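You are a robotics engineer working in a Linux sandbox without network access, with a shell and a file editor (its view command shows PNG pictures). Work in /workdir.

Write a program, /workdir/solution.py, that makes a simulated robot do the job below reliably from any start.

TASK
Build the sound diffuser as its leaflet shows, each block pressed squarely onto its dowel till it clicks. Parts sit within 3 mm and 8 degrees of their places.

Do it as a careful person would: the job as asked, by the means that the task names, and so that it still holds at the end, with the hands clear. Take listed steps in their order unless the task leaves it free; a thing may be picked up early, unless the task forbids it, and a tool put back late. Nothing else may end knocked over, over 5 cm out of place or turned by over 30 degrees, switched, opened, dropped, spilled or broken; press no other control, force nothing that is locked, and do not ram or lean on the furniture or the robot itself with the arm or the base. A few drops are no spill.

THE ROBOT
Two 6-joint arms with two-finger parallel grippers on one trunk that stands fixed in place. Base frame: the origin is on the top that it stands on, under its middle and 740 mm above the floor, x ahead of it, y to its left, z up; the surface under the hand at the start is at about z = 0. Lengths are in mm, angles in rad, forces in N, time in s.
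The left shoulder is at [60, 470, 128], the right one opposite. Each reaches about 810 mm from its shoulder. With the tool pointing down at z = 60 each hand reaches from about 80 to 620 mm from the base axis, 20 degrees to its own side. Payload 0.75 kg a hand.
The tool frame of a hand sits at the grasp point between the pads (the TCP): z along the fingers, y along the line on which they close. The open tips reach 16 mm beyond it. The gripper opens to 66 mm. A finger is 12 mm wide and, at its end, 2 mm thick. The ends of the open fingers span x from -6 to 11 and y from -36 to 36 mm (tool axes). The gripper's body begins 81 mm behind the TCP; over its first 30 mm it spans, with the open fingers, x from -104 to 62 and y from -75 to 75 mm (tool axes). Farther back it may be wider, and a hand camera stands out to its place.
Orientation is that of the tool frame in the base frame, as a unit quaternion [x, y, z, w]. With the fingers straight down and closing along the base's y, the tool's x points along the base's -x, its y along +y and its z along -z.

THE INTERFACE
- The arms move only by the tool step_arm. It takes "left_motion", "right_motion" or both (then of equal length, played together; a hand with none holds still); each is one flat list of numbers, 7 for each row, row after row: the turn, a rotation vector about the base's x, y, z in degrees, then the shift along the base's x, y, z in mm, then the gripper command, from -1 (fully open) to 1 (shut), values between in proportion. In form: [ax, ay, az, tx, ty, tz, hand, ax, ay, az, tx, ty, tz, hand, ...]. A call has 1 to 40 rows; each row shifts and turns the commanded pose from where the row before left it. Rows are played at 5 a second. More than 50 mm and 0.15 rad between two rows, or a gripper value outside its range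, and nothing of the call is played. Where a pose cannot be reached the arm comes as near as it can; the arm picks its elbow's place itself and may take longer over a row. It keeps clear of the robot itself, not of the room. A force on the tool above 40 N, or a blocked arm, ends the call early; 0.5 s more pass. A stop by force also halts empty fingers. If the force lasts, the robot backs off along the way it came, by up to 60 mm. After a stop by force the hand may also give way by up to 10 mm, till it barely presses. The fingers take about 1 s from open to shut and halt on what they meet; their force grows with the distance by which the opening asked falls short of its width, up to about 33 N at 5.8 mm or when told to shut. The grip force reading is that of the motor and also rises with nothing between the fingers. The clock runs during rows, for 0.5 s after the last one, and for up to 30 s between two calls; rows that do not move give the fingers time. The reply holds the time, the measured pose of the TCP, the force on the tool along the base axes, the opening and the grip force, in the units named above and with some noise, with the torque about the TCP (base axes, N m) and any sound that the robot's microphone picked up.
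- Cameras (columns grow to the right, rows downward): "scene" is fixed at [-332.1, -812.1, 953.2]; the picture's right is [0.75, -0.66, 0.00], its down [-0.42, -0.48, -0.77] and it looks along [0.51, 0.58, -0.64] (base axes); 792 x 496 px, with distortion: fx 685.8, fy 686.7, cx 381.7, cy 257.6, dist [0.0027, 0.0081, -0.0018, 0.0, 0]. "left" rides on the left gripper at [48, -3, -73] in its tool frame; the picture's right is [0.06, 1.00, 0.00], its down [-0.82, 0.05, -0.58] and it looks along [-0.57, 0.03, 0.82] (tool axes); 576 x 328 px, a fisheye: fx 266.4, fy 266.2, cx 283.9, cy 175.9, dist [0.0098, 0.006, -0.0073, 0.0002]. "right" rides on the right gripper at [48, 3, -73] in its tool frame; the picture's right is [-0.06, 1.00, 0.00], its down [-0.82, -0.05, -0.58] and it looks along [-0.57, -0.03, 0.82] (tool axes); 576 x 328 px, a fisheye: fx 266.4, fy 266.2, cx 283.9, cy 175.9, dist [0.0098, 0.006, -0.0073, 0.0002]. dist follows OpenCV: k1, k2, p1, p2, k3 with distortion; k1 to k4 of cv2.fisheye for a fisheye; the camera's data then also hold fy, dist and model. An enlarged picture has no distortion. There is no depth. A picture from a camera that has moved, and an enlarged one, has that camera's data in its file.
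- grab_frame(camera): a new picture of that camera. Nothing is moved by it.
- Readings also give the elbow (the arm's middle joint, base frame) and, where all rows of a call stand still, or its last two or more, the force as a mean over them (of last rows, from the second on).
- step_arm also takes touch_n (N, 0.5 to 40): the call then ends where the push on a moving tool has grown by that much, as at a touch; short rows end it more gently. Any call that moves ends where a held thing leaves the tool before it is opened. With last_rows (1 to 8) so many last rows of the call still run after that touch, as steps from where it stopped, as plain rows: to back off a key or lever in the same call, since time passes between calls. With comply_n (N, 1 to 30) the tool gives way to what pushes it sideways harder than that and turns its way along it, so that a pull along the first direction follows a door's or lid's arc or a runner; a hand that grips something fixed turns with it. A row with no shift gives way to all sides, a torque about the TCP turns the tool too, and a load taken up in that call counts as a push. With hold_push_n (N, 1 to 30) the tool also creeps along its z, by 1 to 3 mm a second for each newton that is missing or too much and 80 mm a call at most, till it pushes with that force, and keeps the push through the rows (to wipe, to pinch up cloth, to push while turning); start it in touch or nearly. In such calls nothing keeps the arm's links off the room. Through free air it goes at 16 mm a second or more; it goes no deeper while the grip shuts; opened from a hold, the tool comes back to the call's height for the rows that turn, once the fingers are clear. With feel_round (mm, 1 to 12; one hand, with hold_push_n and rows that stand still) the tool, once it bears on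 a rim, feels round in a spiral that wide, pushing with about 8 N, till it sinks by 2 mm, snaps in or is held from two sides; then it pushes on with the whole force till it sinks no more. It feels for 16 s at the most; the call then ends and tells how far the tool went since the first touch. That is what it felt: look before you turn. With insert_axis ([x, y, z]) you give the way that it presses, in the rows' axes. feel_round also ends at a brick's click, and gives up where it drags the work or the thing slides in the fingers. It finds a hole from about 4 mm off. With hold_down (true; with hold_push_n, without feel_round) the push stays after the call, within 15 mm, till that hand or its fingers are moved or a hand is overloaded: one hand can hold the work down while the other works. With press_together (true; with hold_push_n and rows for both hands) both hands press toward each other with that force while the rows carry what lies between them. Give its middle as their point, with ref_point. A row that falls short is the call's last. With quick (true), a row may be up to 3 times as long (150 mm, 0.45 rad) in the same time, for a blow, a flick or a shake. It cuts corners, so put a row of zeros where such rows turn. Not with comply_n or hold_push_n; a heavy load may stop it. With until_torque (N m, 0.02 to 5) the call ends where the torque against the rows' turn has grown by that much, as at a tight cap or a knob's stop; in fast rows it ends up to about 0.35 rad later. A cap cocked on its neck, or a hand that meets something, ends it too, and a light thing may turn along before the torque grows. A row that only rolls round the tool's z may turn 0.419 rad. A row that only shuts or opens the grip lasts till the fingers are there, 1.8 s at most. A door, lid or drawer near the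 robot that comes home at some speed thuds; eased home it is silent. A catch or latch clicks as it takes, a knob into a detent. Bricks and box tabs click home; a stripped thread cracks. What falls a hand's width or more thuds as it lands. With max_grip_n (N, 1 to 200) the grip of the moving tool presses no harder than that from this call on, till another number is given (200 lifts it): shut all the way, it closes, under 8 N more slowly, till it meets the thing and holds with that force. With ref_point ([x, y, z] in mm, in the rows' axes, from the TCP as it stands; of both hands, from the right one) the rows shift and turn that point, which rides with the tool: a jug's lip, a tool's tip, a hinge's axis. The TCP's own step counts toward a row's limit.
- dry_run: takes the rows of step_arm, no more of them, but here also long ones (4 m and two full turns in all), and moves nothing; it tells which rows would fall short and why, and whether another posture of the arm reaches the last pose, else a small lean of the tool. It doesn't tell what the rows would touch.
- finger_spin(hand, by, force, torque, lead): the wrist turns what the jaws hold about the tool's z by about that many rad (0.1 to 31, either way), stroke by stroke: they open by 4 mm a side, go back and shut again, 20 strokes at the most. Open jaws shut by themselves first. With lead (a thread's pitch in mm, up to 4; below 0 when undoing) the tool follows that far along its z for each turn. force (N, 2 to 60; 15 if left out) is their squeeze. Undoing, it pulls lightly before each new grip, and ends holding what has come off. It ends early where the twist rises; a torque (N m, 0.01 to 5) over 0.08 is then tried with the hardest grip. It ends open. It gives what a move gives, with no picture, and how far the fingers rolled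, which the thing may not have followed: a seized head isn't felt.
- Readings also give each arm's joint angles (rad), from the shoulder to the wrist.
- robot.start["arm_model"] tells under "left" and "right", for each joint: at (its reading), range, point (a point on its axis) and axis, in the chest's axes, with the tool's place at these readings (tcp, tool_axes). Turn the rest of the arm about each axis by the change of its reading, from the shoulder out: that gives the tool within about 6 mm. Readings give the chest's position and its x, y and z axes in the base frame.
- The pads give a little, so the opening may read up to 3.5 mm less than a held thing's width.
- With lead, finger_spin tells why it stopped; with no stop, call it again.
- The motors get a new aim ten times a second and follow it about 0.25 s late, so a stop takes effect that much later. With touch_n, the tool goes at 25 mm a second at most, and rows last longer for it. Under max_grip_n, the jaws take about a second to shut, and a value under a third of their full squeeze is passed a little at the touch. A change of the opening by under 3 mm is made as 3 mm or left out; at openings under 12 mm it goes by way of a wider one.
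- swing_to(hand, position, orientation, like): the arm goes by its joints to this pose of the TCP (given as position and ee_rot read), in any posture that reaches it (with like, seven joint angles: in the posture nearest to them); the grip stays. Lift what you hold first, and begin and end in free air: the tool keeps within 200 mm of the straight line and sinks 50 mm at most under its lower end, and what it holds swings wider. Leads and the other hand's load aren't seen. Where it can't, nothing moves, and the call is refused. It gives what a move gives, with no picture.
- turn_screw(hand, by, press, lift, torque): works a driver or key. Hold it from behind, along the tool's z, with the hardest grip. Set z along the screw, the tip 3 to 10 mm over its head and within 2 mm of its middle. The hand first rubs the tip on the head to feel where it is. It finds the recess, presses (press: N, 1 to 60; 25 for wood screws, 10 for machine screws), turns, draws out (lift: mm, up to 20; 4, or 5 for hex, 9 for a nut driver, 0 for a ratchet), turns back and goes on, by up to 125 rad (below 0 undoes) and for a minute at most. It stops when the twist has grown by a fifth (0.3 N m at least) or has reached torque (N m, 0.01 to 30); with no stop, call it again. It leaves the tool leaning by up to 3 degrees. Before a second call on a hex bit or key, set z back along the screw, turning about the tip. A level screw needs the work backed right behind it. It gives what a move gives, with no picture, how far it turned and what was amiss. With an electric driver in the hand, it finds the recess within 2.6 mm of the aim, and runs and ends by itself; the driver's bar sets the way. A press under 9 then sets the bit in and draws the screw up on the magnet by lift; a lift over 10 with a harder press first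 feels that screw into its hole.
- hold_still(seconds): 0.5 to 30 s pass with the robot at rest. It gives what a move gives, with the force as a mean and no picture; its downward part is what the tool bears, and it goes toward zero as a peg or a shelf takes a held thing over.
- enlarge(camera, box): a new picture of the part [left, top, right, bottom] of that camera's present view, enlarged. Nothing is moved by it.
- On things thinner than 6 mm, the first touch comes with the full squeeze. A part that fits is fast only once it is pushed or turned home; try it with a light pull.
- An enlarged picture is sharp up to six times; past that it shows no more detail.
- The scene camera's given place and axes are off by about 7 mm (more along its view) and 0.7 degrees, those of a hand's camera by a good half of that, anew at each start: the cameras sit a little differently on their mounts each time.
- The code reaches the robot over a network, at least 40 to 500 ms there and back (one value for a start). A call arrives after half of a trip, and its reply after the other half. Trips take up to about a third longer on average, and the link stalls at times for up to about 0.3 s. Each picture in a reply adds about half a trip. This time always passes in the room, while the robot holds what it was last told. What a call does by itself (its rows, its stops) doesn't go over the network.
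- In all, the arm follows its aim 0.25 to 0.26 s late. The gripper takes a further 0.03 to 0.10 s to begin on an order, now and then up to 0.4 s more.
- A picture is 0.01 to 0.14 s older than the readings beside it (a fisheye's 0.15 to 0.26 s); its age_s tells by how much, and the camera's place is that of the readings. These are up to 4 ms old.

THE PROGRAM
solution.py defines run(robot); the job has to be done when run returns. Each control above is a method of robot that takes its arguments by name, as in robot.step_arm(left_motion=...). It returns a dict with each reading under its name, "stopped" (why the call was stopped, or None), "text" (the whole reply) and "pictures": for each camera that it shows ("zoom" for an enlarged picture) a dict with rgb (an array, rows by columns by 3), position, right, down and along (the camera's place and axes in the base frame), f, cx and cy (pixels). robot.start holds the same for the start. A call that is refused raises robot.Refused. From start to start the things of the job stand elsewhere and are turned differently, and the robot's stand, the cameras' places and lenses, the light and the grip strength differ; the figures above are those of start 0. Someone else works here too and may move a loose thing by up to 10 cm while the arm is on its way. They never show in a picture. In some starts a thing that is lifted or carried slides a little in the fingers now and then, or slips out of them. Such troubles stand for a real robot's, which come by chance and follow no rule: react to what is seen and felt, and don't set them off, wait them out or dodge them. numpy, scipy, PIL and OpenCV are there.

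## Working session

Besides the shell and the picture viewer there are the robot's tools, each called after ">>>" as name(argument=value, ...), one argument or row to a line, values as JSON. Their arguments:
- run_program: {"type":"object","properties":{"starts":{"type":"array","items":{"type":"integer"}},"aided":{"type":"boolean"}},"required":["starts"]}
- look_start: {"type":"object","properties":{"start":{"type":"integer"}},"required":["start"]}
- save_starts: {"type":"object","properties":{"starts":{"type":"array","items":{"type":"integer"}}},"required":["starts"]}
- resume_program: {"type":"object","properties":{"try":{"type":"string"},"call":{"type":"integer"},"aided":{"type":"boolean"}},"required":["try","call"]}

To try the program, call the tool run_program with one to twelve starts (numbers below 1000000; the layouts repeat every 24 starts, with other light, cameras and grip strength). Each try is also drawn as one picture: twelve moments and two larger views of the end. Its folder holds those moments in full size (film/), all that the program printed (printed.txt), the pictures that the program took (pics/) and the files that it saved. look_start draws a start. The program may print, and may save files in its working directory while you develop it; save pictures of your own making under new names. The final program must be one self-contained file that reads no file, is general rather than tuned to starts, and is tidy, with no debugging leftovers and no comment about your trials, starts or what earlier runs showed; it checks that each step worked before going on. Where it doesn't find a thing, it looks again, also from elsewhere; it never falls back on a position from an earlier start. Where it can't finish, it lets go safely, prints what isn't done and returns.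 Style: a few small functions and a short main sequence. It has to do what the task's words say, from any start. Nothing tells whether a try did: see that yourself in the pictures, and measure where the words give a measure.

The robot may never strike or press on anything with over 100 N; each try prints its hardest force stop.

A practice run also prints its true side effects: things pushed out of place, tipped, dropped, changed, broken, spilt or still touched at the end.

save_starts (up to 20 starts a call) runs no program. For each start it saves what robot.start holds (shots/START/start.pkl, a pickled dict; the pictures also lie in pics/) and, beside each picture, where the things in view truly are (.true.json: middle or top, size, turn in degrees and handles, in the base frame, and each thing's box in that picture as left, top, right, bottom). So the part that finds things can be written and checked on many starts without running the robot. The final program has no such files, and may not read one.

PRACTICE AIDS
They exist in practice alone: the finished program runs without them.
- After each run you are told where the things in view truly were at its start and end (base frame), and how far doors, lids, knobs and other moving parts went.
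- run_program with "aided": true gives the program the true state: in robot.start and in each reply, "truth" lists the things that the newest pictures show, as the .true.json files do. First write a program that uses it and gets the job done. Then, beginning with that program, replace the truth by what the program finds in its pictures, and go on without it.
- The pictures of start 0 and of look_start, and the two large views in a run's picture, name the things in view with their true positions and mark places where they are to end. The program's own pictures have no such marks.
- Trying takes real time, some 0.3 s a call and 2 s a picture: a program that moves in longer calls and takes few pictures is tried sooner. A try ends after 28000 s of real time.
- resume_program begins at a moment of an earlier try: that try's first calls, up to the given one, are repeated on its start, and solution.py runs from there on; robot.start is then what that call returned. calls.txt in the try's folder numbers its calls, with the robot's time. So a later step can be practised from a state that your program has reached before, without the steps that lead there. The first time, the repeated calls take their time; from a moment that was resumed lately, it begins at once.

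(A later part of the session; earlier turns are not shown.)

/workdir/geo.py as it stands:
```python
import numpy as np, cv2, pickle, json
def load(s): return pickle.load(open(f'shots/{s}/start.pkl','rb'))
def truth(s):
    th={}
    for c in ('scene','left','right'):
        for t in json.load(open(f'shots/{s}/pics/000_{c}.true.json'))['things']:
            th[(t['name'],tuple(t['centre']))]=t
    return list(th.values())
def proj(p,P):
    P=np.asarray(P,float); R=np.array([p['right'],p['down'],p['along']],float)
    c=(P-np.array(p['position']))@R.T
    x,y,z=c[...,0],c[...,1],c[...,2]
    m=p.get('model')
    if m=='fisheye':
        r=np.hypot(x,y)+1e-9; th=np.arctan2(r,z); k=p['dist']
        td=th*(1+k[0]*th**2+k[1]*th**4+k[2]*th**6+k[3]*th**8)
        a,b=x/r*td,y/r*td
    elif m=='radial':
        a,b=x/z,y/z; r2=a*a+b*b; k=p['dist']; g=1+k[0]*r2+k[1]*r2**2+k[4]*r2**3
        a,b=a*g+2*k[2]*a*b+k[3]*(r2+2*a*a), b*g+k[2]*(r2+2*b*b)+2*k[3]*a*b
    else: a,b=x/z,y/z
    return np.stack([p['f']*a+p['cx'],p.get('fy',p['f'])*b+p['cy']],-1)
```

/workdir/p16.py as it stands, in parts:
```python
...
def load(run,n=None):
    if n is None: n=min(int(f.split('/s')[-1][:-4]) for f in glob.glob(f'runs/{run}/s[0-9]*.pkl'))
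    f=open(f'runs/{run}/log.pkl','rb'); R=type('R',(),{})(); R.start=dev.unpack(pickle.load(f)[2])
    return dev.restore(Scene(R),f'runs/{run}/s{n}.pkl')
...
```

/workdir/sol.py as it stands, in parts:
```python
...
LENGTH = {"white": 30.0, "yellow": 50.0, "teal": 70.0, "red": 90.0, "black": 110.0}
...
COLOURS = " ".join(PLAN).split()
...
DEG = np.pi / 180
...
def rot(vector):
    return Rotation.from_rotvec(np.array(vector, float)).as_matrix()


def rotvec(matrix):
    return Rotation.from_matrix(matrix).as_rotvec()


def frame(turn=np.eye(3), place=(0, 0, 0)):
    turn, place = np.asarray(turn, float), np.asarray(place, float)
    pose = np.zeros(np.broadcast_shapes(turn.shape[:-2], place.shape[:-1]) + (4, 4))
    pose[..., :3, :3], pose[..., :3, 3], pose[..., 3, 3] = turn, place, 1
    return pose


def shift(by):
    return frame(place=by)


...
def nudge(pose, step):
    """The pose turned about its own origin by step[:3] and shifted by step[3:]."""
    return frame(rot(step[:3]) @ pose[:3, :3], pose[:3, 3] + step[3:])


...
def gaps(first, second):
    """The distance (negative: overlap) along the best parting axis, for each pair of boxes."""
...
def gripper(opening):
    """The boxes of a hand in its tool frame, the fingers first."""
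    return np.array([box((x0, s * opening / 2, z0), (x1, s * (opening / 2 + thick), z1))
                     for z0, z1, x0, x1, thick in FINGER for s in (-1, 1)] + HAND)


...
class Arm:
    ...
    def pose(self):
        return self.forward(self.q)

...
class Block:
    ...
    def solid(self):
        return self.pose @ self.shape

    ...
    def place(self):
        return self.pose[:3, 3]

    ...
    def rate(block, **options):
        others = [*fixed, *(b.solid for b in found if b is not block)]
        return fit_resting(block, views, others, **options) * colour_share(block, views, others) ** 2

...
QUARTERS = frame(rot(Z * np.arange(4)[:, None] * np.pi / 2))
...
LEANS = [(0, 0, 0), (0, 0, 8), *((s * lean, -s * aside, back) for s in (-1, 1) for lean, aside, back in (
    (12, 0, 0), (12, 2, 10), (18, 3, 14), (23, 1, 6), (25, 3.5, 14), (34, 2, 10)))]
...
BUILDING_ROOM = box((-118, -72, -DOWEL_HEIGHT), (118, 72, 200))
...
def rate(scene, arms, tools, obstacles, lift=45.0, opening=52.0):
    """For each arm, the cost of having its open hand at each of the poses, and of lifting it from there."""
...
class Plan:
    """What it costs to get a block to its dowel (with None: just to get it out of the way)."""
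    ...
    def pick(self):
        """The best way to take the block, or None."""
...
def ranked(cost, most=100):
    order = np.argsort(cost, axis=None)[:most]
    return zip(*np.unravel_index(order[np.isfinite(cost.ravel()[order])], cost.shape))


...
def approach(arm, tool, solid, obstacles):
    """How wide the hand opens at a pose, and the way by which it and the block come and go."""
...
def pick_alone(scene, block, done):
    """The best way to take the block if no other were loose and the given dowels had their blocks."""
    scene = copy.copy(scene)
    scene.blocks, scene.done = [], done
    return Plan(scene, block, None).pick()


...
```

```bash
cd /workdir && cat r15.py r14.py && grep -n "lowered" runs/019_*/out.txt | awk '{print $0}' | head -5; grep -h -B3 -A3 "lowered True" runs/019_*/out.txt | grep -c stall; grep -B2 -A2 "lowered" runs/019_start36/out.txt | tail -60
```

```text
from ev import *
from r14 import sight_fn
R19=['019_start%d'%s for s in (24,35,36,37,43,44,46,49,39,54)]
def V0(s,P): return fit_edges(s,P,np.eye(3),steps_over(x=span(4,1),y=span(4,1),rz=span(2,.5)*DEG),[1e-4,1e-4,.01,2,2,.01],10)
def V1(s,P): return fit_edges(s,P,np.eye(3),steps_over(x=span(5,1),y=span(5,1),z=span(3,1.5),rz=span(2,.5)*DEG),[1e-4,1e-4,.01,2,2,2],12)
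def V2(s,P): return fit_edges(s,P,np.eye(3),steps_over(x=span(5,1),y=span(5,1),z=span(3,1.5),rz=span(2,.5)*DEG),[.005,.005,.01,2,2,2],12)
def V3(s,P):
    P,q=V2(s,P); return fit_edges(s,P,np.eye(3),steps_over(x=span(1.5,.75),y=span(1.5,.75),z=span(1.5,.75),rx=span(.6,.6)*DEG,ry=span(.6,.6)*DEG,rz=span(.5,.5)*DEG),[.005,.005,.01,2,2,2],6)
rows=[]
for run in (R19+RUNS[1:8])[int(sys.argv[1])::2]:
    E=events(run)
    for i,e in enumerate(E):
        if e['kind']=='fit_panel' and e['caller']=='check_panel' and 'result' in e and any(e['held']):
            nxt=list(itertools.takewhile(lambda x:x['kind']=='advance',E[i+1:])); fin=[x for x in nxt if not x['steer'] and 'after' in x]
            sc=scene(run,e); v=view(run,sc,e['views'][0]); s=sight_fn(sc,[v]); foot=None
            if fin and fin[0]['result']<3.5:
                s2=scene(run,fin[0]['after']); a=s2.arms[v.arm.side=='left']; foot=apply(a.pose@a.grasp,-Z*a.held.length/2)
            r=[]
            for F in (V0,V1,V2,V3):
                P,q=F(s,e['pose']); off=np.full(3,np.nan)
                if foot is not None: d=apply(inv(P),foot)-DOWELS+Z*DOWEL_HEIGHT; off=d[norm(d,axis=1).argmin()]
                r.append([q,norm(off[:2]),off[2],*between(e['pose'],P)])
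            rows.append((run,e['n'],np.array(r)))
pickle.dump(rows,open(f'/tmp/r15_{sys.argv[1]}.pkl','wb'))
from ev import *
import sol
def sight_fn(sc,views):
    def sight(pose):
        boxes, found = pose @ sc.built(), []
        for view in views:
            others = [*boxes, *furniture(sc.shelf), *(block.solid for block in sc.blocks)]
            others += [view.tool @ view.arm.grasp @ view.arm.held.shape] if view.arm.held else []
            found += [(view, *outline(view, shape, others)) for shape in boxes]
            tips = apply(pose, np.delete(DOWELS, sc.done, 0) - 1.5 * Z)
            outward, rims = np.tile(CIRCLE[::2], (len(tips), 1)), (tips[:, None] + 4 * CIRCLE[::2]).reshape(-1, 3)
            far = view.sees(rims, others) & (np.sum((rims - view.eye) * outward, 1) > -25)
            found.append((view, rims[far], np.cross(Z, outward[far])))
        return found
    return sight
if __name__=='__main__':
  ims=[]
  for run,ns in (('019_start39',(98,134,594,817,876)),('019_start36',(159,195,220,290,597,671,1223))):
    for e in events(run,'fit_panel'):
        if e['n'] in ns:
            sc=scene(run,e); v=view(run,sc,e['views'][0]); P=e['result'][0]; s=sight_fn(sc,[v]); best=(P,0)
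            for dz in (-6,-3,0,3,6):
                Q=shift(dz*Z)@P; Q,q=fit_edges(s,Q,np.eye(3),steps_over(x=span(6,1),y=span(6,1),rz=span(2,.5)*DEG),[.02,.02,.02,3,3,3],12)
                for _ in range(2): Q,q=fit_edges(s,Q,np.eye(3),steps_over(),[.02,.02,.02,3,3,3],3)
                if q>best[1]: best=Q,q
            d=between(P,best[0]); print(run[-2:],e['n'],v.arm.side,'q',round(e['result'][1],2),'->',round(best[1],2),d[:3]/DEG,d[3:],'joints',v.arm.q.round(2).tolist())
            im=pic(v,[],text=run[-2:])
            for _,p,_ in s(P):
                for x in v.pixels(p): cv2.circle(im,tuple(int(round(c)) for c in x),1,(0,255,0),-1)
            ims.append(im)
    print([a.error[:6]*1e3 for a in sc.arms],[a.error[6:9]*1e3 for a in sc.arms],[a.error[9:12] for a in sc.arms],[a.error[12:15]*1e3 for a in sc.arms],[a.error[15:] for a in sc.arms])
  sheet([ims[i] for i in (0,2,3,5,6,8)],'pics/r14.png',3,520)
runs/019_start24/out.txt:11:109  lowered True in 12 [-0.1 -0.2  0.   0.4 -0.6  0.3]
runs/019_start24/out.txt:25:182  lowered True in 51 [ 0.2 -0.4  0.5 -0.3 -0.5  0.7]
runs/019_start24/out.txt:42:250  lowered True in 14 [ 0.1 -0.3 -0.  -0.2  0.6  0.5]
runs/019_start24/out.txt:52:288  lowered True in 15 [ 0.4 -0.1 -0.1  1.  -0.2  0.8]
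runs/019_start24/out.txt:62:327  lowered True in 11 [-0.4 -0.1  0.1 -0.3 -0.5  0.7]
58
--
521  stall 4.7 from call 516 off [-0.2  0.4  4.7]
533  stall 1.7 from call 527 off [-1.3 -2.8  1.7]
546  lowered True in 58 [ 0.2 -0.4  0.1  0.7 -0.9  0.1]
546  press 14 calls 0 clicked True dz 0.0
549 --- dowel 7 teal sim 882 real 1416 cpu 119
--
596  held q0.89 [-0.   0.3  0.2  0.5] gap 42.9
597  panel q0.35 [ 0.2 -2.3 -2. ]
618  lowered True in 21 [-0.4 -0.  -0.3  0.9  0.3 -0.6]
620  press 14 calls 2 clicked True dz -1.8
623 --- dowel 4 teal sim 989 real 1559 cpu 127
--
671  panel q0.41 [0.2 2.  2. ]
697  stall 2.1 from call 692 off [-0.5 -0.5  2.1]
697  lowered True in 26 [ 0.   0.2 -0.1 -0.4 -0.6  2.1]
701  press 14 calls 4 clicked True dz -2.8
704 --- dowel 10 teal sim 1107 real 1730 cpu 133
--
775  held q0.87 [0.1 0.1 0.  0.3] gap 42.9
776  panel q0.57 [-0.4 -1.7 -1.9]
792  lowered True in 16 [ 0.1 -0.4  0.   0.1  0.1  0.1]
797  press 14 calls 5 clicked True dz -2.9
799 --- dowel 8 red sim 1247 real 1921 cpu 138
--
872  panel q0.63 [-0.   1.6  0.1]
910  stall 1.8 from call 904 off [0.6 3.2 1.8]
910  lowered True in 38 [ 1.1 -0.3 -0.2  0.3  2.3  1.8]
912  press 14 calls 2 clicked True dz -1.6
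915 --- dowel 0 red sim 1405 real 2137 cpu 148
--
967  panel q0.48 [-0.2 -2.1 -0.1]
994  stall 9.3 from call 991 off [ 1.8 -0.7  9.3]
994  lowered True in 27 [-0.4 -0.8 -0.1  1.1 -0.4  9.3]
996  press 14 calls 2 clicked True dz -10.9
999 --- dowel 14 red sim 1534 real 2325 cpu 154
--
1075  panel q0.64 [0.2 3.1 0.6]
1106  stall 1.0 from call 1100 off [0.1 1.  1. ]
1106  lowered True in 31 [0.4 0.1 0.3 0.1 0.7 1. ]
1108  press 14 calls 2 clicked True dz -1.0
1111 --- dowel 2 black sim 1687 real 2545 cpu 162
--
1129  held q0.67 [-0.8  0.3  0.1  0.7] gap 43.7
1130  panel q0.42 [-0.2 -3.  -0.2]
1163  lowered True in 33 [-0.4  0.1  0.1  0.5  0.4  0.3]
1170  press 14 calls 7 clicked True dz -6.9
1173 --- dowel 13 black sim 1777 real 2657 cpu 171
--
1222  held q0.80 [-0.   0.   0.2  0. ] gap 43.3
1223  panel q0.51 [0.5 0.6 3.5]
1253  lowered True in 30 [ 0.6 -0.1 -0.1 -0.6  2.2  0.9]
1255  press 14 calls 2 clicked True dz -1.4
1258 --- dowel 6 black sim 1911 real 2797 cpu 183
--
1341  held q0.79 [-0.1  0.2 -0.1 -0.5] gap 43.3
1342  panel q0.51 [-0.1  0.2  0.6]
1381  lowered True in 39 [-0.2  0.2  0.  -0.3 -0.2  0. ]
1383  press 14 calls 2 clicked True dz -1.3
1386 empty_hands
```

```bash
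cd /workdir && for r in runs/019_* runs/017_*; do awk -v r=$r '/ lowered /{l=$0; getline p; print r, l, "|", p}' $r/out.txt; done | sed 's/runs\///' > /tmp/low.txt; wc -l /tmp/low.txt; python3 - <<'E'
import re,numpy as np
for l in open('/tmp/low.txt'):
    m=re.search(r'in (\d+) \[(.*?)\]',l); v=np.array(m[2].split(),float)
    if abs(v[5])>3 or 'False' in l: print(l.strip())
E
```

```text
245 /tmp/low.txt
019_start24 421  lowered True in 33 [-0.2 -0.4  0.2  0.4  0.5  5.7] | 424  press 14 calls 3 clicked True dz -6.9
019_start24 466  lowered True in 22 [ 0.5 -0.6 -0.2 -0.1  1.1  5.6] | 468  press 14 calls 2 clicked True dz -3.0
019_start24 587  lowered True in 41 [ 0.4 -0.4 -0.1 -1.8  1.5  5.8] | 591  press 14 calls 4 clicked True dz -3.5
019_start24 1045  lowered True in 32 [ 0.  -0.  -0.   0.2  0.8  3.6] | 1047  press 14 calls 2 clicked True dz -1.1
019_start35 276  lowered True in 18 [ 0.7 -0.4 -0.2  0.3  0.   9.2] | 278  press 14 calls 2 clicked False dz -3.6
019_start36 206  lowered True in 11 [-0.5 -0.7 -0.1  0.7 -1.7  4.5] | 216  press 14 calls 10 clicked False dz -7.8
019_start36 994  lowered True in 27 [-0.4 -0.8 -0.1  1.1 -0.4  9.3] | 996  press 14 calls 2 clicked True dz -10.9
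019_start37 321  lowered False in 82 [-0.4  1.1  0.1 -1.1 -4.8 16. ] | 323  held q0.87 [ 0.5  0.1 -1.  -1.7] gap 42.8
019_start39 125  lowered True in 27 [0.1 0.1 0.3 2.8 0.2 9.8] | 129  press 14 calls 4 clicked False dz -8.5
019_start39 264  lowered True in 10 [ 0.2  0.   0.  -0.3  0.3  9. ] | 266  press 14 calls 2 clicked False dz -7.1
019_start39 313  lowered True in 11 [ 0.1 -0.4 -0.2  2.  -0.6  8.9] | 315  press 14 calls 2 clicked False dz -7.8
019_start39 478  lowered True in 16 [ 0.6 -0.3 -0.4  0.8 -0.5  9.1] | 480  press 14 calls 2 clicked False dz -8.7
019_start39 866  lowered True in 49 [-0.2 -0.3  0.1 -1.9 -2.1  9.8] | 870  press 14 calls 4 clicked False dz -5.2
019_start43 272  lowered True in 25 [ 0.4 -0.1 -0.1  2.  -0.5 10.1] | 274  press 14 calls 2 clicked False dz -8.3
019_start44 139  lowered True in 9 [-0.1 -0.3 -0.  -0.6 -1.2  6.9] | 144  press 14 calls 5 clicked True dz -7.6
019_start44 1288  lowered True in 33 [ 0.1 -0.4 -0.2  1.   1.   6. ] | 1290  press 14 calls 2 clicked True dz -1.3
019_start49 163  lowered True in 13 [-0.  -0.4  0.2 -0.4  0.6  9.4] | 166  press 14 calls 3 clicked False dz -9.4
019_start54 310  lowered True in 16 [-0.3 -0.1 -0.   0.3  0.3  9.2] | 312  press 14 calls 2 clicked True dz -10.2
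017_start27 208  lowered True in 9 [ 0.5 -0.2 -0.2  0.5 -0.1  9.2] | 210  press 14 calls 2 clicked False dz -8.5
017_start28 289  lowered True in 36 [ 0.1 -0.5  0.1 -1.7 -0.7  3.9] | 291  press 14 calls 2 clicked True dz -2.2
017_start29 239  lowered True in 24 [-0.1 -0.1  0.1 -0.1  0.2  4.5] | 242  press 14 calls 3 clicked False dz -8.0
017_start32 337  lowered True in 22 [ 0.5  0.1 -0.1 -0.   1.6  9.7] | 339  press 14 calls 2 clicked False dz -8.1
017_start33 244  lowered True in 57 [-0.4 -0.3 -0.  -0.6  0.4  3.5] | 248  press 14 calls 4 clicked True dz -3.0
017_start34 101  lowered False in 4 [-0.6 -0.2  0.1  0.6 -0.7 21.7] | 103  held q0.61 [-0.3 -1.2 -0.1 -0.8] gap 42.9
017_start34 107  lowered False in 3 [ 0.4 -0.1 -0.7 -1.2  0.3 23.2] | 109  held q0.56 [ 6.7 -6.3  0.8  4.7] gap 42.9
```

```bash
cd /workdir && sed -n '/^1[0-9][0-9] /,/^30[0-9] /p' runs/019_start36/out.txt | head -70; echo ......; grep -n -B14 -A22 "PRESS AGAIN" runs/019_start39/out.txt | head -90
```

```text
106  stall 12.2 from call 102 off [-0.3  0.2 12.2]
108 --- dowel 3 white sim 219 real 371 cpu 43
108 take left black L [493.1 195.5  28.3] tilt 15/-24 open 62.0 cost 6.7 grasp [18.4  7.7 23. ]
112  confirm [-0.1 -0.1 -0.2  0. ]
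123  held q0.91 [  0.    2.5 -10.1  -0.7] gap 44.5
123 set_down [160.    6.4  55. ] tilt -75/-2
126  held q0.89 [-0.7  0.3  0.2 -0.1] gap 44.5
138  stall 13.2 from call 132 off [ 0.4 -0.6 13.2]
140 --- dowel 3 white sim 269 real 442 cpu 45
142  hole 0.01
142 take left white S [271.7 382.2  21.3] tilt -15/0 open 58.0 cost 0.7 grasp [ 2.6  0.  14.7]
146  confirm [-0.1  0.6  0.4 -0.5]
156  held q0.77 [ 0.3 -0.6  0.7 -0.8] gap 42.9
156 seat [422.8 -26.5  54.2] tilt -16/0
158  held q0.80 [0.5 0.1 0.2 0.2] gap 42.9
159  panel q0.29 [ 1.4 -1.   2.2]
166  stall 1.4 from call 161 off [ 0.2 -2.2  1.4]
170  lowered True in 11 [-0.8 -0.1  0.1 -0.6 -3.   0.9]
175  press 14 calls 5 clicked True dz -3.2
177 --- dowel 11 white sim 329 real 556 cpu 46
179  hole 0.00
179 take left white S [236.3 195.2  21.6] tilt -3/-2 open 64.0 cost 0.4 grasp [-0.  0. 15.]
182  confirm [-1.7  0.7  1.  -0.3]
192  held q0.70 [ 1.5 -0.   0.2 -0.1] gap 43.3
192 seat [328.6  65.2  55.2] tilt -1/-2
194  held q0.79 [1.7 0.  0.3 0.2] gap 43.3
195  panel q0.37 [-1.  -1.3 -2.5]
206  stall 4.5 from call 202 off [ 0.9 -1.9  4.5]
206  lowered True in 11 [-0.5 -0.7 -0.1  0.7 -1.7  4.5]
216  press 14 calls 10 clicked False dz -7.8
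218 --- dowel 11 white sim 386 real 673 cpu 48
218 PRESS AGAIN
220  panel q0.42 [-0.7  2.3  3.7]
230  stall 21.5 from call 221 off [-0.7  2.6 21.5]
231 >>> Setback: the white block is not down on its dowel
231 empty_hands
266  panel q0.35 [ 0.5  0.1 -2.4]
266  panel q0.34 [-1.4  1.1 -0.6]
266  panel q0.20 [ 0.1  5.8 -0.2]
288 THOROUGH ['white'] [('white', array([330.1,  65.3,  41.8]), array([ 0., -0.,  1.]))]
288 survey 14 of 14 rss 278
288 --- dowel 11 white sim 499 real 856 cpu 102
288 PRESS AGAIN
290  panel q0.30 [-0.7 -1.9  0. ]
301  stall 16.2 from call 291 off [ 0.3 -0.7 16.2]
......
3-81 --- dowel 3 white sim 174 real 281 cpu 31
4-83  hole 0.00
5-83 take left white S [237.8 192.9  21.4] tilt -15/0 open 66.0 cost 0.7 grasp [ 2.6 -0.  14.7]
6-85  confirm [-0.6 -0.5 -1.5 -0.4]
7-95  held q0.82 [-1.  -0.7 -0.   0.5] gap 43.3
8-95 seat [375.7 -51.3  55.5] tilt -14/1
9-97  held q0.82 [1.5 0.6 0.4 0.5] gap 43.3
10-98  panel q0.40 [-0.7 -4.1  3.6]
11-110  stall 1.5 from call 104 off [0.3 0.4 1.5]
12-122  stall 1.0 from call 116 off [-0.3  1.5  1. ]
13-125  stall 9.8 from call 122 off [2.7 0.2 9.8]
14-125  lowered True in 27 [0.1 0.1 0.3 2.8 0.2 9.8]
15-129  press 14 calls 4 clicked False dz -8.5
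16-131 --- dowel 3 white sim 269 real 452 cpu 34
17:131 PRESS AGAIN
18-134  panel q0.56 [ 0.6  4.6 -4.1]
19-149 >>> Setback: the white block is not down on its dowel
20-149 empty_hands
21-184  panel q0.55 [-0.5 -0.9  3. ]
22-184  panel q0.54 [-1.6  1.7 -0.6]
23-184  panel q0.27 [-0.8  5.4 -0.8]
24-206 THOROUGH ['white'] [('white', array([362.2, -33.3,  48.2]), array([-0.2, -0.2,  1. ]))]
25-206 survey 15 of 15 rss 280
26-206 --- dowel 3 white sim 404 real 672 cpu 78
27-208  hole 0.04
28-208 take right white S [362.2 -33.3  48.2] tilt -13/12 open 66.0 cost 0.4 grasp [-0.  0. 15.]
29-211  confirm [ 0.6  0.  -0.5  0.1]
30-221  held q0.72 [-1.4 -0.9  0.2 -0.7] gap 43.3
31-221 set_down [ 278.5 -142.2   24. ] tilt 1/1
32-223  held q0.73 [-0.3 -0.3 -0.5  0.7] gap 43.3
33-235  stall 12.5 from call 230 off [-0.2 -0.  12.5]
34-237 --- dowel 3 white sim 491 real 778 cpu 81
35-239  hole 0.00
36-239 take right white S [ 278.4 -142.2   24. ] tilt 0/0 open 66.0 cost 0.3 grasp [ 0.  0. 15.]
37-241  confirm [ 0.5  0.7 -0.4 -0.4]
38-251  held q0.76 [ 1.9 -1.2 -0.9  1.8] gap 43.3
39-251 seat [377.  -51.1  57.6] tilt -1/0
40-253  held q0.70 [-0.3  0.1  0.4  0. ] gap 43.3
41-254  panel q0.56 [0.  0.4 0.4]
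42-264  stall 9.0 from call 261 off [-0.3  0.4  9. ]
43-264  lowered True in 10 [ 0.2  0.   0.  -0.3  0.3  9. ]
44-266  press 14 calls 2 clicked False dz -7.1
45-268 --- dowel 3 white sim 538 real 856 cpu 86
46:268 PRESS AGAIN
47-270  panel q0.52 [ 0.2  0.3 -0.1]
48-282  stall 15.8 from call 271 off [-0.2  0.3 15.8]
49-282  press 14 calls 0 clicked True dz 0.0
50-283 --- dowel 11 white sim 559 real 881 cpu 86
51-285  hole 0.00
52-285 take right white S [314.  121.8  22.2] tilt -30/0 open 60.0 cost 1.7 grasp [ 5.  -0.  13.7]
53-288  confirm [-0.5  5.1  0.9 -0.8]
54-299  held q0.84 [ 0.4 -0.7  0.4 -0.9] gap 43.3
55-299 seat [ 465.5 -142.5   54.9] tilt -31/0
56-301  held q0.71 [-0.1  1.1 -0.9  1.1] gap 43.3
57-302  panel q0.49 [-0.  -1.   0.2]
58-313  stall 8.9 from call 310 off [ 2.1 -0.6  8.9]
59-313  lowered True in 11 [ 0.1 -0.4 -0.2  2.  -0.6  8.9]
60-315  press 14 calls 2 clicked False dz -7.8
61-317 --- dowel 11 white sim 615 real 972 cpu 89
62:317 PRESS AGAIN
63-319  panel q0.48 [-0.6 -1.2 -1.4]
64-330  stall 16.9 from call 320 off [-0.1  0.3 16.9]
65-332  press 14 calls 2 clicked True dz -1.1
66-333 --- dowel 5 white sim 640 real 1009 cpu 89
67-336  hole 0.00
68-336 take left white S [374.2 286.1  20.4] tilt 15/0 open 66.0 cost 1.9 grasp [-2.6  0.  14.7]
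69-338  confirm [-1.6 -2.2  2.5 -0.6]
70-348  held q0.74 [-0.1 -0.4 -0.4  1.6] gap 43.3
71-348 set_down [165.9   9.9  15. ] tilt 15/-1
72-350  held q0.76 [-1.7 -1.2  0.2  0.3] gap 43.3
73-362  stall 9.3 from call 356 off [0.2 0.9 9.3]
74-364 --- dowel 5 white sim 691 real 1076 cpu 92
75-364 take right white S [166.   10.8  15. ] tilt 0/0 open 66.0 cost 0.5 grasp [ 0.  0. 10.]
76-368  confirm [ 0.8  6.2 -1.1 -0.6]
77-379  held q0.72 [-0.4 -1.1 -0.1  2.7] gap 43.3
78-379 seat [ 420.2 -189.5   52.4] tilt 1/1
79-381  held q0.71 [ 0.5  0.3 -0.4  0.1] gap 43.3
80-382  panel q0.56 [0.  0.4 1.4]
81-398  lowered True in 16 [-0.4 -0.2  0.2 -0.6 -0.3  0.4]
82-400  press 14 calls 2 clicked True dz -1.9
83-403 --- dowel 9 yellow sim 755 real 1167 cpu 94
84-405  hole 0.03
--
91-439  lowered True in 18 [ 0.1 -0.1 -0.1  0.   0.8  0.2]
92-441  press 14 calls 2 clicked True dz -1.4
93-444 --- dowel 12 yellow sim 820 real 1268 cpu 100
94-446  hole 0.01
95-446 take right yellow S [ 311.7 -289.    34.4] tilt 0/0 open 66.0 cost 0.0 grasp [ 0.  0. 14.]
96-449  confirm [-0.1  0.4  0.6 -0.8]
97-459  held q0.79 [ 0.3 -0.6  0.8  0.3] gap 43.0
```

```bash
cd /workdir && cat p16.py ev.py | head -120; grep -n -B6 -A14 "no black" runs/019_start36/out.txt; ls runs/019_start36 | head -60
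```

```text
"""offline planner sim: p16.py run[:call] ..."""
import sys,time,os; sys.path.insert(0,'/workdir')
from sol import *; import dev,pickle,sol,glob
np.set_printoptions(suppress=True,linewidth=250,precision=1)
def load(run,n=None):
    if n is None: n=min(int(f.split('/s')[-1][:-4]) for f in glob.glob(f'runs/{run}/s[0-9]*.pkl'))
    f=open(f'runs/{run}/log.pkl','rb'); R=type('R',(),{})(); R.start=dev.unpack(pickle.load(f)[2])
    return dev.restore(Scene(R),f'runs/{run}/s{n}.pkl')
def tilt(T): return int(round(np.arcsin(T[2,0])/DEG))
out=[]
def go(sc,arm,q):
    route(sc,arm,q); arm.motors=q-arm.error[:6]
def take_(sc,b,m):
    a=m.arm; a.opening=m.opening; go(sc,a,a.solve(shift(m.hover)@m.tool)[0]); G=inv(m.tool)@b.pose
    side=G[:3,np.abs(G[1,:3]).argmax()]; side=side*np.sign(side[1]); ax=np.cross(side,Y); G=frame(rot(ax/(norm(ax)+1e-12)*np.arcsin(norm(ax))))@G; G[1,3]=0
    a.held,a.grasp,a.opening=b,G,43.2; b.urgent=False; sc.blocks.remove(b); lean=round(np.arcsin(norm(ax))/DEG)
    out.append('%s%s%s%d%s'%(a.side[0].upper(),b.colour[0] if b.colour!=cur else '','s' if b.standing else 'l',tilt(m.tool),'~%d(%.0f)'%(lean,m.cost) if lean else ''))
def down_(sc,m):
    a=m.arm; go(sc,a,a.solve(shift(m.hover)@m.tool)[0]); b=a.held; b.pose=m.tool@a.grasp; sc.blocks.append(b); a.held=None; a.opening=m.opening; out[-1]+='>%d'%tilt(m.tool)+'!'*int(np.abs(b.pose[2,:3]).max()<.999)
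def seat_(sc,m,d):
    a=m.arm; go(sc,a,a.solve(shift(headroom(sc,d)*Z)@m.tool)[0]); sc.done.append(d); a.held=None; a.opening=56; a.motors=a.solve(shift(45*Z)@m.tool)[0]-a.error[:6]
    out[-1]+='>%d'%tilt(m.tool)
def hole_(sc,b):
    b.sure=True
    if (b.pose[2,2]<0 if b.standing else rng.random()<.5): b.pose=b.pose@frame(rot(X*np.pi))
def sim(sc,seed=1,first=None):
    global rng,cur
    sol.take,sol.set_down,sol.seat_block,sol.find_hole=take_,down_,seat_,hole_
    rng=np.random.default_rng(seed); out.clear()
    for b in sc.blocks: b.urgent=is_urgent(sc,b); out.extend(["U"+b.colour[0]]*int(b.urgent))
    for d in [d for d in order(sc) if d not in sc.done][:first]:
        cur=COLOURS[d]; out.append('|%s%d'%(cur[0],d)); sc.failures=[]
        try:
            for it in range(8):
                if d not in sc.done: transfer(sc,d)
            if d not in sc.done: raise Trouble('loop')
        except Trouble as t: out.append('**%s**'%t); sc.done.append(d); [setattr(a,'held',None) for a in sc.arms]
    return ' '.join(out)
if __name__=='__main__':
  for run in sys.argv[1:]:
    sc=load(*run.split(':')); t0=time.time(); s=sim(sc); print(run,len(sc.blocks),'%.0fs'%(time.time()-t0),s,flush=True)
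"""Offline access to harvested events."""
import sys,pickle,functools; sys.path.insert(0,'/workdir')
import sol,dev,numpy as np,cv2; from sol import *
np.set_printoptions(suppress=True,linewidth=250,precision=1)
RUNS=['017_start%d'%s for s in (26,27,28,29,30,31,32,33,34,45)]
@functools.lru_cache(1)
def log(run): return dev.read(run)
def events(run,kind=None): return [e for e in pickle.load(open(f'/workdir/runs/{run}/events.pkl','rb')) if kind in (None,e['kind'])]
def scene(run,e):
    R=type('R',(),{})(); R.start=dev.unpack(log(run)[0][2]); sc=Scene(R)
    sc.panel,sc.shelf,sc.mat,sc.done=e['panel'],e['shelf'],e['mat'],list(e['done']); sc.blocks=None if e['blocks'] is None else [Block(*b) for b in e['blocks']]
    for a,er,(l,g,st),(m,o),h in zip(sc.arms,e['err'],e['arms'],e['motors'],e['held']):
        a.error,a.lag,a.grip,a.strain,a.motors,a.opening=er,l,g,st,m,o
        if h: a.held,a.grasp=Block(*h[:3]),h[3]
    return sc
def view(run,sc,vid):
    n,side,m,o=vid; a=sc.arms[side=='left']; keep=a.motors,a.opening; a.motors,a.opening=m,o
    p=dev.unpack(log(run)[n][2])['pictures']['zoom']; v=View(p,a); v.raw=p['rgb']; v.call=n; a.motors,a.opening=keep; return v
def pic(v,shapes=(),others=(),cols=((0,0,255),(0,255,0),(255,0,255),(255,255,0)),text=''):
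    im=np.ascontiguousarray(v.raw[...,::-1])
    for i,s in enumerate(shapes):
        for p in v.pixels(outline(v,s,others)[0]): cv2.circle(im,tuple(int(round(x)) for x in p),1,cols[min(i,len(cols)-1)],-1)
    cv2.putText(im,'%d %s'%(v.call,text),(4,16),0,.55,(0,255,255),2); return im
def sheet(ims,name,cols=3,w=480):
    ims=[cv2.resize(i,None,fx=w/max(i.shape[:2]),fy=w/max(i.shape[:2]),interpolation=cv2.INTER_AREA) for i in ims]
    h=max(i.shape[0] for i in ims); out=np.zeros((h*-(-len(ims)//cols),w*cols,3),'u1')
    for k,i in enumerate(ims): out[k//cols*h:k//cols*h+i.shape[0],k%cols*w:k%cols*w+i.shape[1]]=i
    cv2.imwrite(name,out)
def truth(run,n):
    return [(t['name'].split()[0],np.array(t['centre']),t['yaw'],t['tilt']) for t in log(run)[n][2].get('truth',[])]
260-1220 seat [328.7 -26.4 138.5] tilt -15/0
261-1222  held q0.80 [-0.   0.   0.2  0. ] gap 43.3
262-1223  panel q0.51 [0.5 0.6 3.5]
263-1253  lowered True in 30 [ 0.6 -0.1 -0.1 -0.6  2.2  0.9]
264-1255  press 14 calls 2 clicked True dz -1.4
265-1258 --- dowel 6 black sim 1911 real 2797 cpu 183
266:1258 >>> Setback: no black block can be taken
267-1258 empty_hands
268-1292  panel q0.37 [ 0.4 -1.4 -1.8]
269-1292  panel q0.38 [-0.9  1.8  1.2]
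270-1292 survey 1 of 1 rss 278
271-1292 --- dowel 6 black sim 1967 real 2869 cpu 206
272-1295  hole 0.51
273-1295 take right black L [ 502.1 -185.8   33.4] tilt -16/25 open 62.0 cost 8.8 grasp [-37.7  -9.9  27.7]
274-1299  confirm [ 0.3  0.6  2.7 -0.5]
275-1309  held q0.77 [ 1.5 -1.1  9.1 -0.7] gap 44.8
276-1309 set_down [ 161.1 -125.6   55. ] tilt 74/2
277-1312  held q0.80 [15.6  6.4  3.1 11.9] gap 43.3
278-1324  stall 12.3 from call 1318 off [-0.3 -0.3 12.3]
279-1326 --- dowel 6 black sim 2040 real 2945 cpu 212
280-1326 take left black S [ 160.8 -125.9   55. ] tilt -15/0 open 66.0 cost 0.3 grasp [10.1 -0.  42.7]
calls.txt
e1258.pkl
e1386.pkl
e1387.pkl
e231.pkl
e47.pkl
events.pkl
film
film.png
log.pkl
out.txt
pics
printed.txt
s1030.pkl
s1059.pkl
s108.pkl
s1111.pkl
s1173.pkl
s1206.pkl
s1258.pkl
s1292.pkl
s1326.pkl
s140.pkl
s177.pkl
s218.pkl
s288.pkl
s304.pkl
s342.pkl
s375.pkl
s410.pkl
s471.pkl
s549.pkl
s579.pkl
s623.pkl
s654.pkl
s704.pkl
s733.pkl
s760.pkl
s799.pkl
s81.pkl
s829.pkl
s856.pkl
s915.pkl
s951.pkl
s999.pkl
solution.py
```

```bash
cd /workdir && cat > u1.py <<'E'
from p16 import *
R=['019_start%d'%s for s in (24,35,36,37,43,44,46,49,39,54)]+['017_start%d'%s for s in (26,27,28,29,30,31,32,33,34,45)]
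for run in R[int(sys.argv[1])::2]:
    try: sc=load(run)
    except Exception as e: print(run,e); continue
    o=[]
    for b in sc.blocks:
        g=gaps(b.solid[None], sc.panel @ BUILDING_ROOM[None]).min()
        if g>120: continue
        now=pick_alone(sc,b,sc.done); later=pick_alone(sc,b,[d for d,c in enumerate(COLOURS) if LENGTH[c]<=b.length])
        a,c=(m.cost if m else 99 for m in (now,later))
        if c>2.5: o.append('%s%s(%d,%d) %.1f->%.1f'%(b.colour[0],'S' if b.standing else 'L',*b.place[:2],a,c))
    print(run,*o,flush=True)
E
(python3 u1.py 0 > /tmp/u0.txt & python3 u1.py 1 > /tmp/u1.txt; wait; cat /tmp/u0.txt /tmp/u1.txt)
```

```text
019_start24
019_start36 bL(492,195) 4.1->99.0 bL(504,-186) 11.4->11.4
019_start43
019_start46
019_start39
017_start26
017_start28
017_start30 tL(501,-91) 4.2->99.0
017_start32
017_start34
019_start35
019_start37 tL(511,-2) 0.6->3.4
019_start44
019_start49 bL(515,-289) 6.4->6.4
019_start54 tL(501,-91) 3.9->99.0
017_start27
017_start29
017_start31
017_start33
017_start45
```

```bash
cd /workdir && cat > u2.py <<'E'
from p16 import *
rng=np.random.default_rng(int(sys.argv[1]))
sc=load('019_start36',1258); b=sc.blocks[0]; print(sc.shelf[:3,3],rotvec(sc.shelf[:3,:3])/DEG,b.place,b.pose[:3,2]); S=sc.shelf; P=b.pose
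for dx in ((-6,-2,2),(-4,0,4))[int(sys.argv[1])]:
    sc.shelf=shift(dx*X)@S; r=[]
    for i in range(5):
        b.pose=nudge(P,rng.normal(size=6)*(0,0,.015,1.5,1.5,0)*(i>0)); m=Plan(sc,b,None).pick(); r.append(round(m.cost,1) if m else None)
    print(dx,r,flush=True)
E
(time python3 u2.py 0 > /tmp/u0.txt & python3 u2.py 1 > /tmp/u1.txt; wait; cat /tmp/u0.txt /tmp/u1.txt); ls runs/019_start36/film | head -30; python3 - <<'E'
import sys; sys.path.insert(0,'/workdir')
import geo
for t in geo.truth(12): print(t)
E
```

```text
[534.    4.7  85. ] [0.  0.  0.5] [ 504.3 -185.3   32.6] [-0.  1. -0.]
-6 [None, None, None, None, None]
-2 [None, None, None, None, None]
2 [np.float64(11.3), np.float64(4.3), np.float64(4.5), np.float64(6.0), None]
[534.    4.7  85. ] [0.  0.  0.5] [ 504.3 -185.3   32.6] [-0.  1. -0.]
-4 [None, None, None, None, None]
0 [None, None, None, np.float64(11.4), np.float64(11.6)]
4 [np.float64(4.6), np.float64(6.0), np.float64(6.0), np.float64(4.6), np.float64(4.6)]
00_0s.png
01_68s.png
02_125s.png
03_206s.png
04_323s.png
05_497s.png
06_772s.png
07_1004s.png
08_1236s.png
09_1444s.png
10_1789s.png
11_2125s.png
{'name': 'diffuser panel', 'centre': [375.0, 20.0, 25.0], 'size': [270.0, 190.0, 31.0], 'yaw': -90.0, 'tilt': 0, 'foot_top_z': [9.0, 40.0], 'box': [176, 54, 447, 211]}
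{'name': 'red diffuser block', 'centre': [512.0, 376.0, 31.0], 'size': [44.0, 44.0, 90.0], 'yaw': -8.0, 'tilt': 90, 'foot_top_z': [9.0, 53.0]}
{'name': 'yellow diffuser block', 'centre': [315.0, -311.0, 34.0], 'size': [44.0, 44.0, 50.0], 'yaw': 107.0, 'tilt': 0, 'foot_top_z': [9.0, 59.0], 'box': [29, 91, 87, 150]}
{'name': 'black diffuser block', 'centre': [367.0, 239.0, 31.0], 'size': [44.0, 44.0, 110.0], 'yaw': 82.0, 'tilt': 90, 'foot_top_z': [9.0, 53.0], 'box': [438, 108, 526, 162]}
{'name': 'white diffuser block', 'centre': [244.0, 197.0, 24.0], 'size': [44.0, 44.0, 30.0], 'yaw': 20.0, 'tilt': 0, 'foot_top_z': [9.0, 39.0], 'box': [441, 0, 504, 70]}
{'name': 'teal diffuser block', 'centre': [434.0, -163.0, 31.0], 'size': [44.0, 44.0, 70.0], 'yaw': -17.0, 'tilt': 90, 'foot_top_z': [9.0, 53.0], 'box': [159, 164, 195, 228]}
{'name': 'white diffuser block', 'centre': [279.0, 383.0, 24.0], 'size': [44.0, 44.0, 30.0], 'yaw': 122.0, 'tilt': 0, 'foot_top_z': [9.0, 39.0], 'box': [534, 55, 577, 115]}
{'name': 'black diffuser block', 'centre': [508.0, -185.0, 31.0], 'size': [44.0, 44.0, 110.0], 'yaw': 15.0, 'tilt': 90, 'foot_top_z': [9.0, 53.0], 'box': [148, 210, 213, 257]}
{'name': 'teal diffuser block', 'centre': [433.0, 203.0, 31.0], 'size': [44.0, 44.0, 70.0], 'yaw': 162.0, 'tilt': 90, 'foot_top_z': [9.0, 53.0]}
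{'name': 'red diffuser block', 'centre': [475.0, -350.0, 31.0], 'size': [44.0, 44.0, 90.0], 'yaw': -84.0, 'tilt': 90, 'foot_top_z': [9.0, 53.0], 'box': [89, 215, 112, 237]}
{'name': 'yellow diffuser block', 'centre': [442.0, -238.0, 34.0], 'size': [44.0, 44.0, 50.0], 'yaw': 91.0, 'tilt': 0, 'foot_top_z': [9.0, 59.0], 'box': [108, 201, 125, 223]}
{'name': 'teal diffuser block', 'centre': [313.0, -388.0, 31.0], 'size': [44.0, 44.0, 70.0], 'yaw': -107.0, 'tilt': 90, 'foot_top_z': [9.0, 53.0], 'box': [2, 96, 50, 156]}
{'name': 'white diffuser block', 'centre': [246.0, 263.0, 24.0], 'size': [44.0, 44.0, 30.0], 'yaw': 4.0, 'tilt': 0, 'foot_top_z': [9.0, 39.0], 'box': [479, 14, 542, 79]}
{'name': 'yellow diffuser block', 'centre': [335.0, -191.0, 34.0], 'size': [44.0, 44.0, 50.0], 'yaw': 22.0, 'tilt': 0, 'foot_top_z': [9.0, 59.0], 'box': [95, 93, 161, 155]}
{'name': 'black diffuser block', 'centre': [499.0, 197.0, 31.0], 'size': [44.0, 44.0, 110.0], 'yaw': 47.0, 'tilt': 90, 'foot_top_z': [9.0, 53.0], 'box': [440, 212, 465, 242]}
{'name': 'red diffuser block', 'centre': [390.0, 389.0, 31.0], 'size': [44.0, 44.0, 90.0], 'yaw': 155.0, 'tilt': 90, 'foot_top_z': [9.0, 53.0], 'box': [511, 115, 569, 181]}
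real	0m43.674s
user	0m43.033s
sys	0m0.180s
```

```bash
cd /workdir && cat > u3.py <<'E'
from p16 import *
sc=load('019_start36',1258); block=sc.blocks[0]; sc.shelf=shift(-3*X)@sc.shelf
p=Plan(sc,block,None); names=['table','mat','trunk','f0','f1','shelf','leg','leaf']+['x']*40
for twist in (0,12,-12):
  for lean,aside,back in LEANS:
    tools = block.pose @ QUARTERS[:, None] @ p.holds @ frame(rot(X * lean * DEG)) @ shift((0, aside, -back))
    tools[..., :3, :3] = rot(Z * twist * DEG) @ tools[..., :3, :3]
    cost = rate(sc, sc.arms, tools, p.obstacles, opening=52 + abs(twist) / 3)
    r=list(ranked(cost,30))
    if not r: continue
    print(twist,lean,aside,back,'n',len(r),'best %.1f'%cost[r[0]],[bool(approach(sc.arms[a],tools[k,g],block.solid,p.obstacles)) for a,k,g in r].count(True))
    a,k,g=r[0]; T=tools[k,g]
    if twist==0:
      for op in (52,58,62,66):
        h=T@gripper(op); G=gaps(h,p.obstacles); i,j=np.unravel_index(G.argmin(),G.shape); print('   ',op,'room %.1f'%G.min(),i,names[j],'self %.1f'%gaps(h,block.solid[None]).min())
E
python3 u3.py
```

```text
0 -34 2 10 n 7 best 0.4 0
    52 room 7.0 9 shelf self -5.7
    58 room 4.6 9 shelf self -3.3
    62 room 2.9 9 shelf self -1.6
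    66 room 1.1 7 shelf self 0.1
0 34 -2 10 n 6 best 0.5 0
    52 room 6.0 8 shelf self -5.7
    58 room 3.6 8 shelf self -3.3
    62 room 1.9 8 shelf self -1.6
    66 room -0.1 6 shelf self 0.1
12 -34 2 10 n 6 best 0.9 0
12 34 -2 10 n 5 best 1.0 0
-12 -34 2 10 n 4 best 1.1 0
-12 34 -2 10 n 5 best 0.8 0
```

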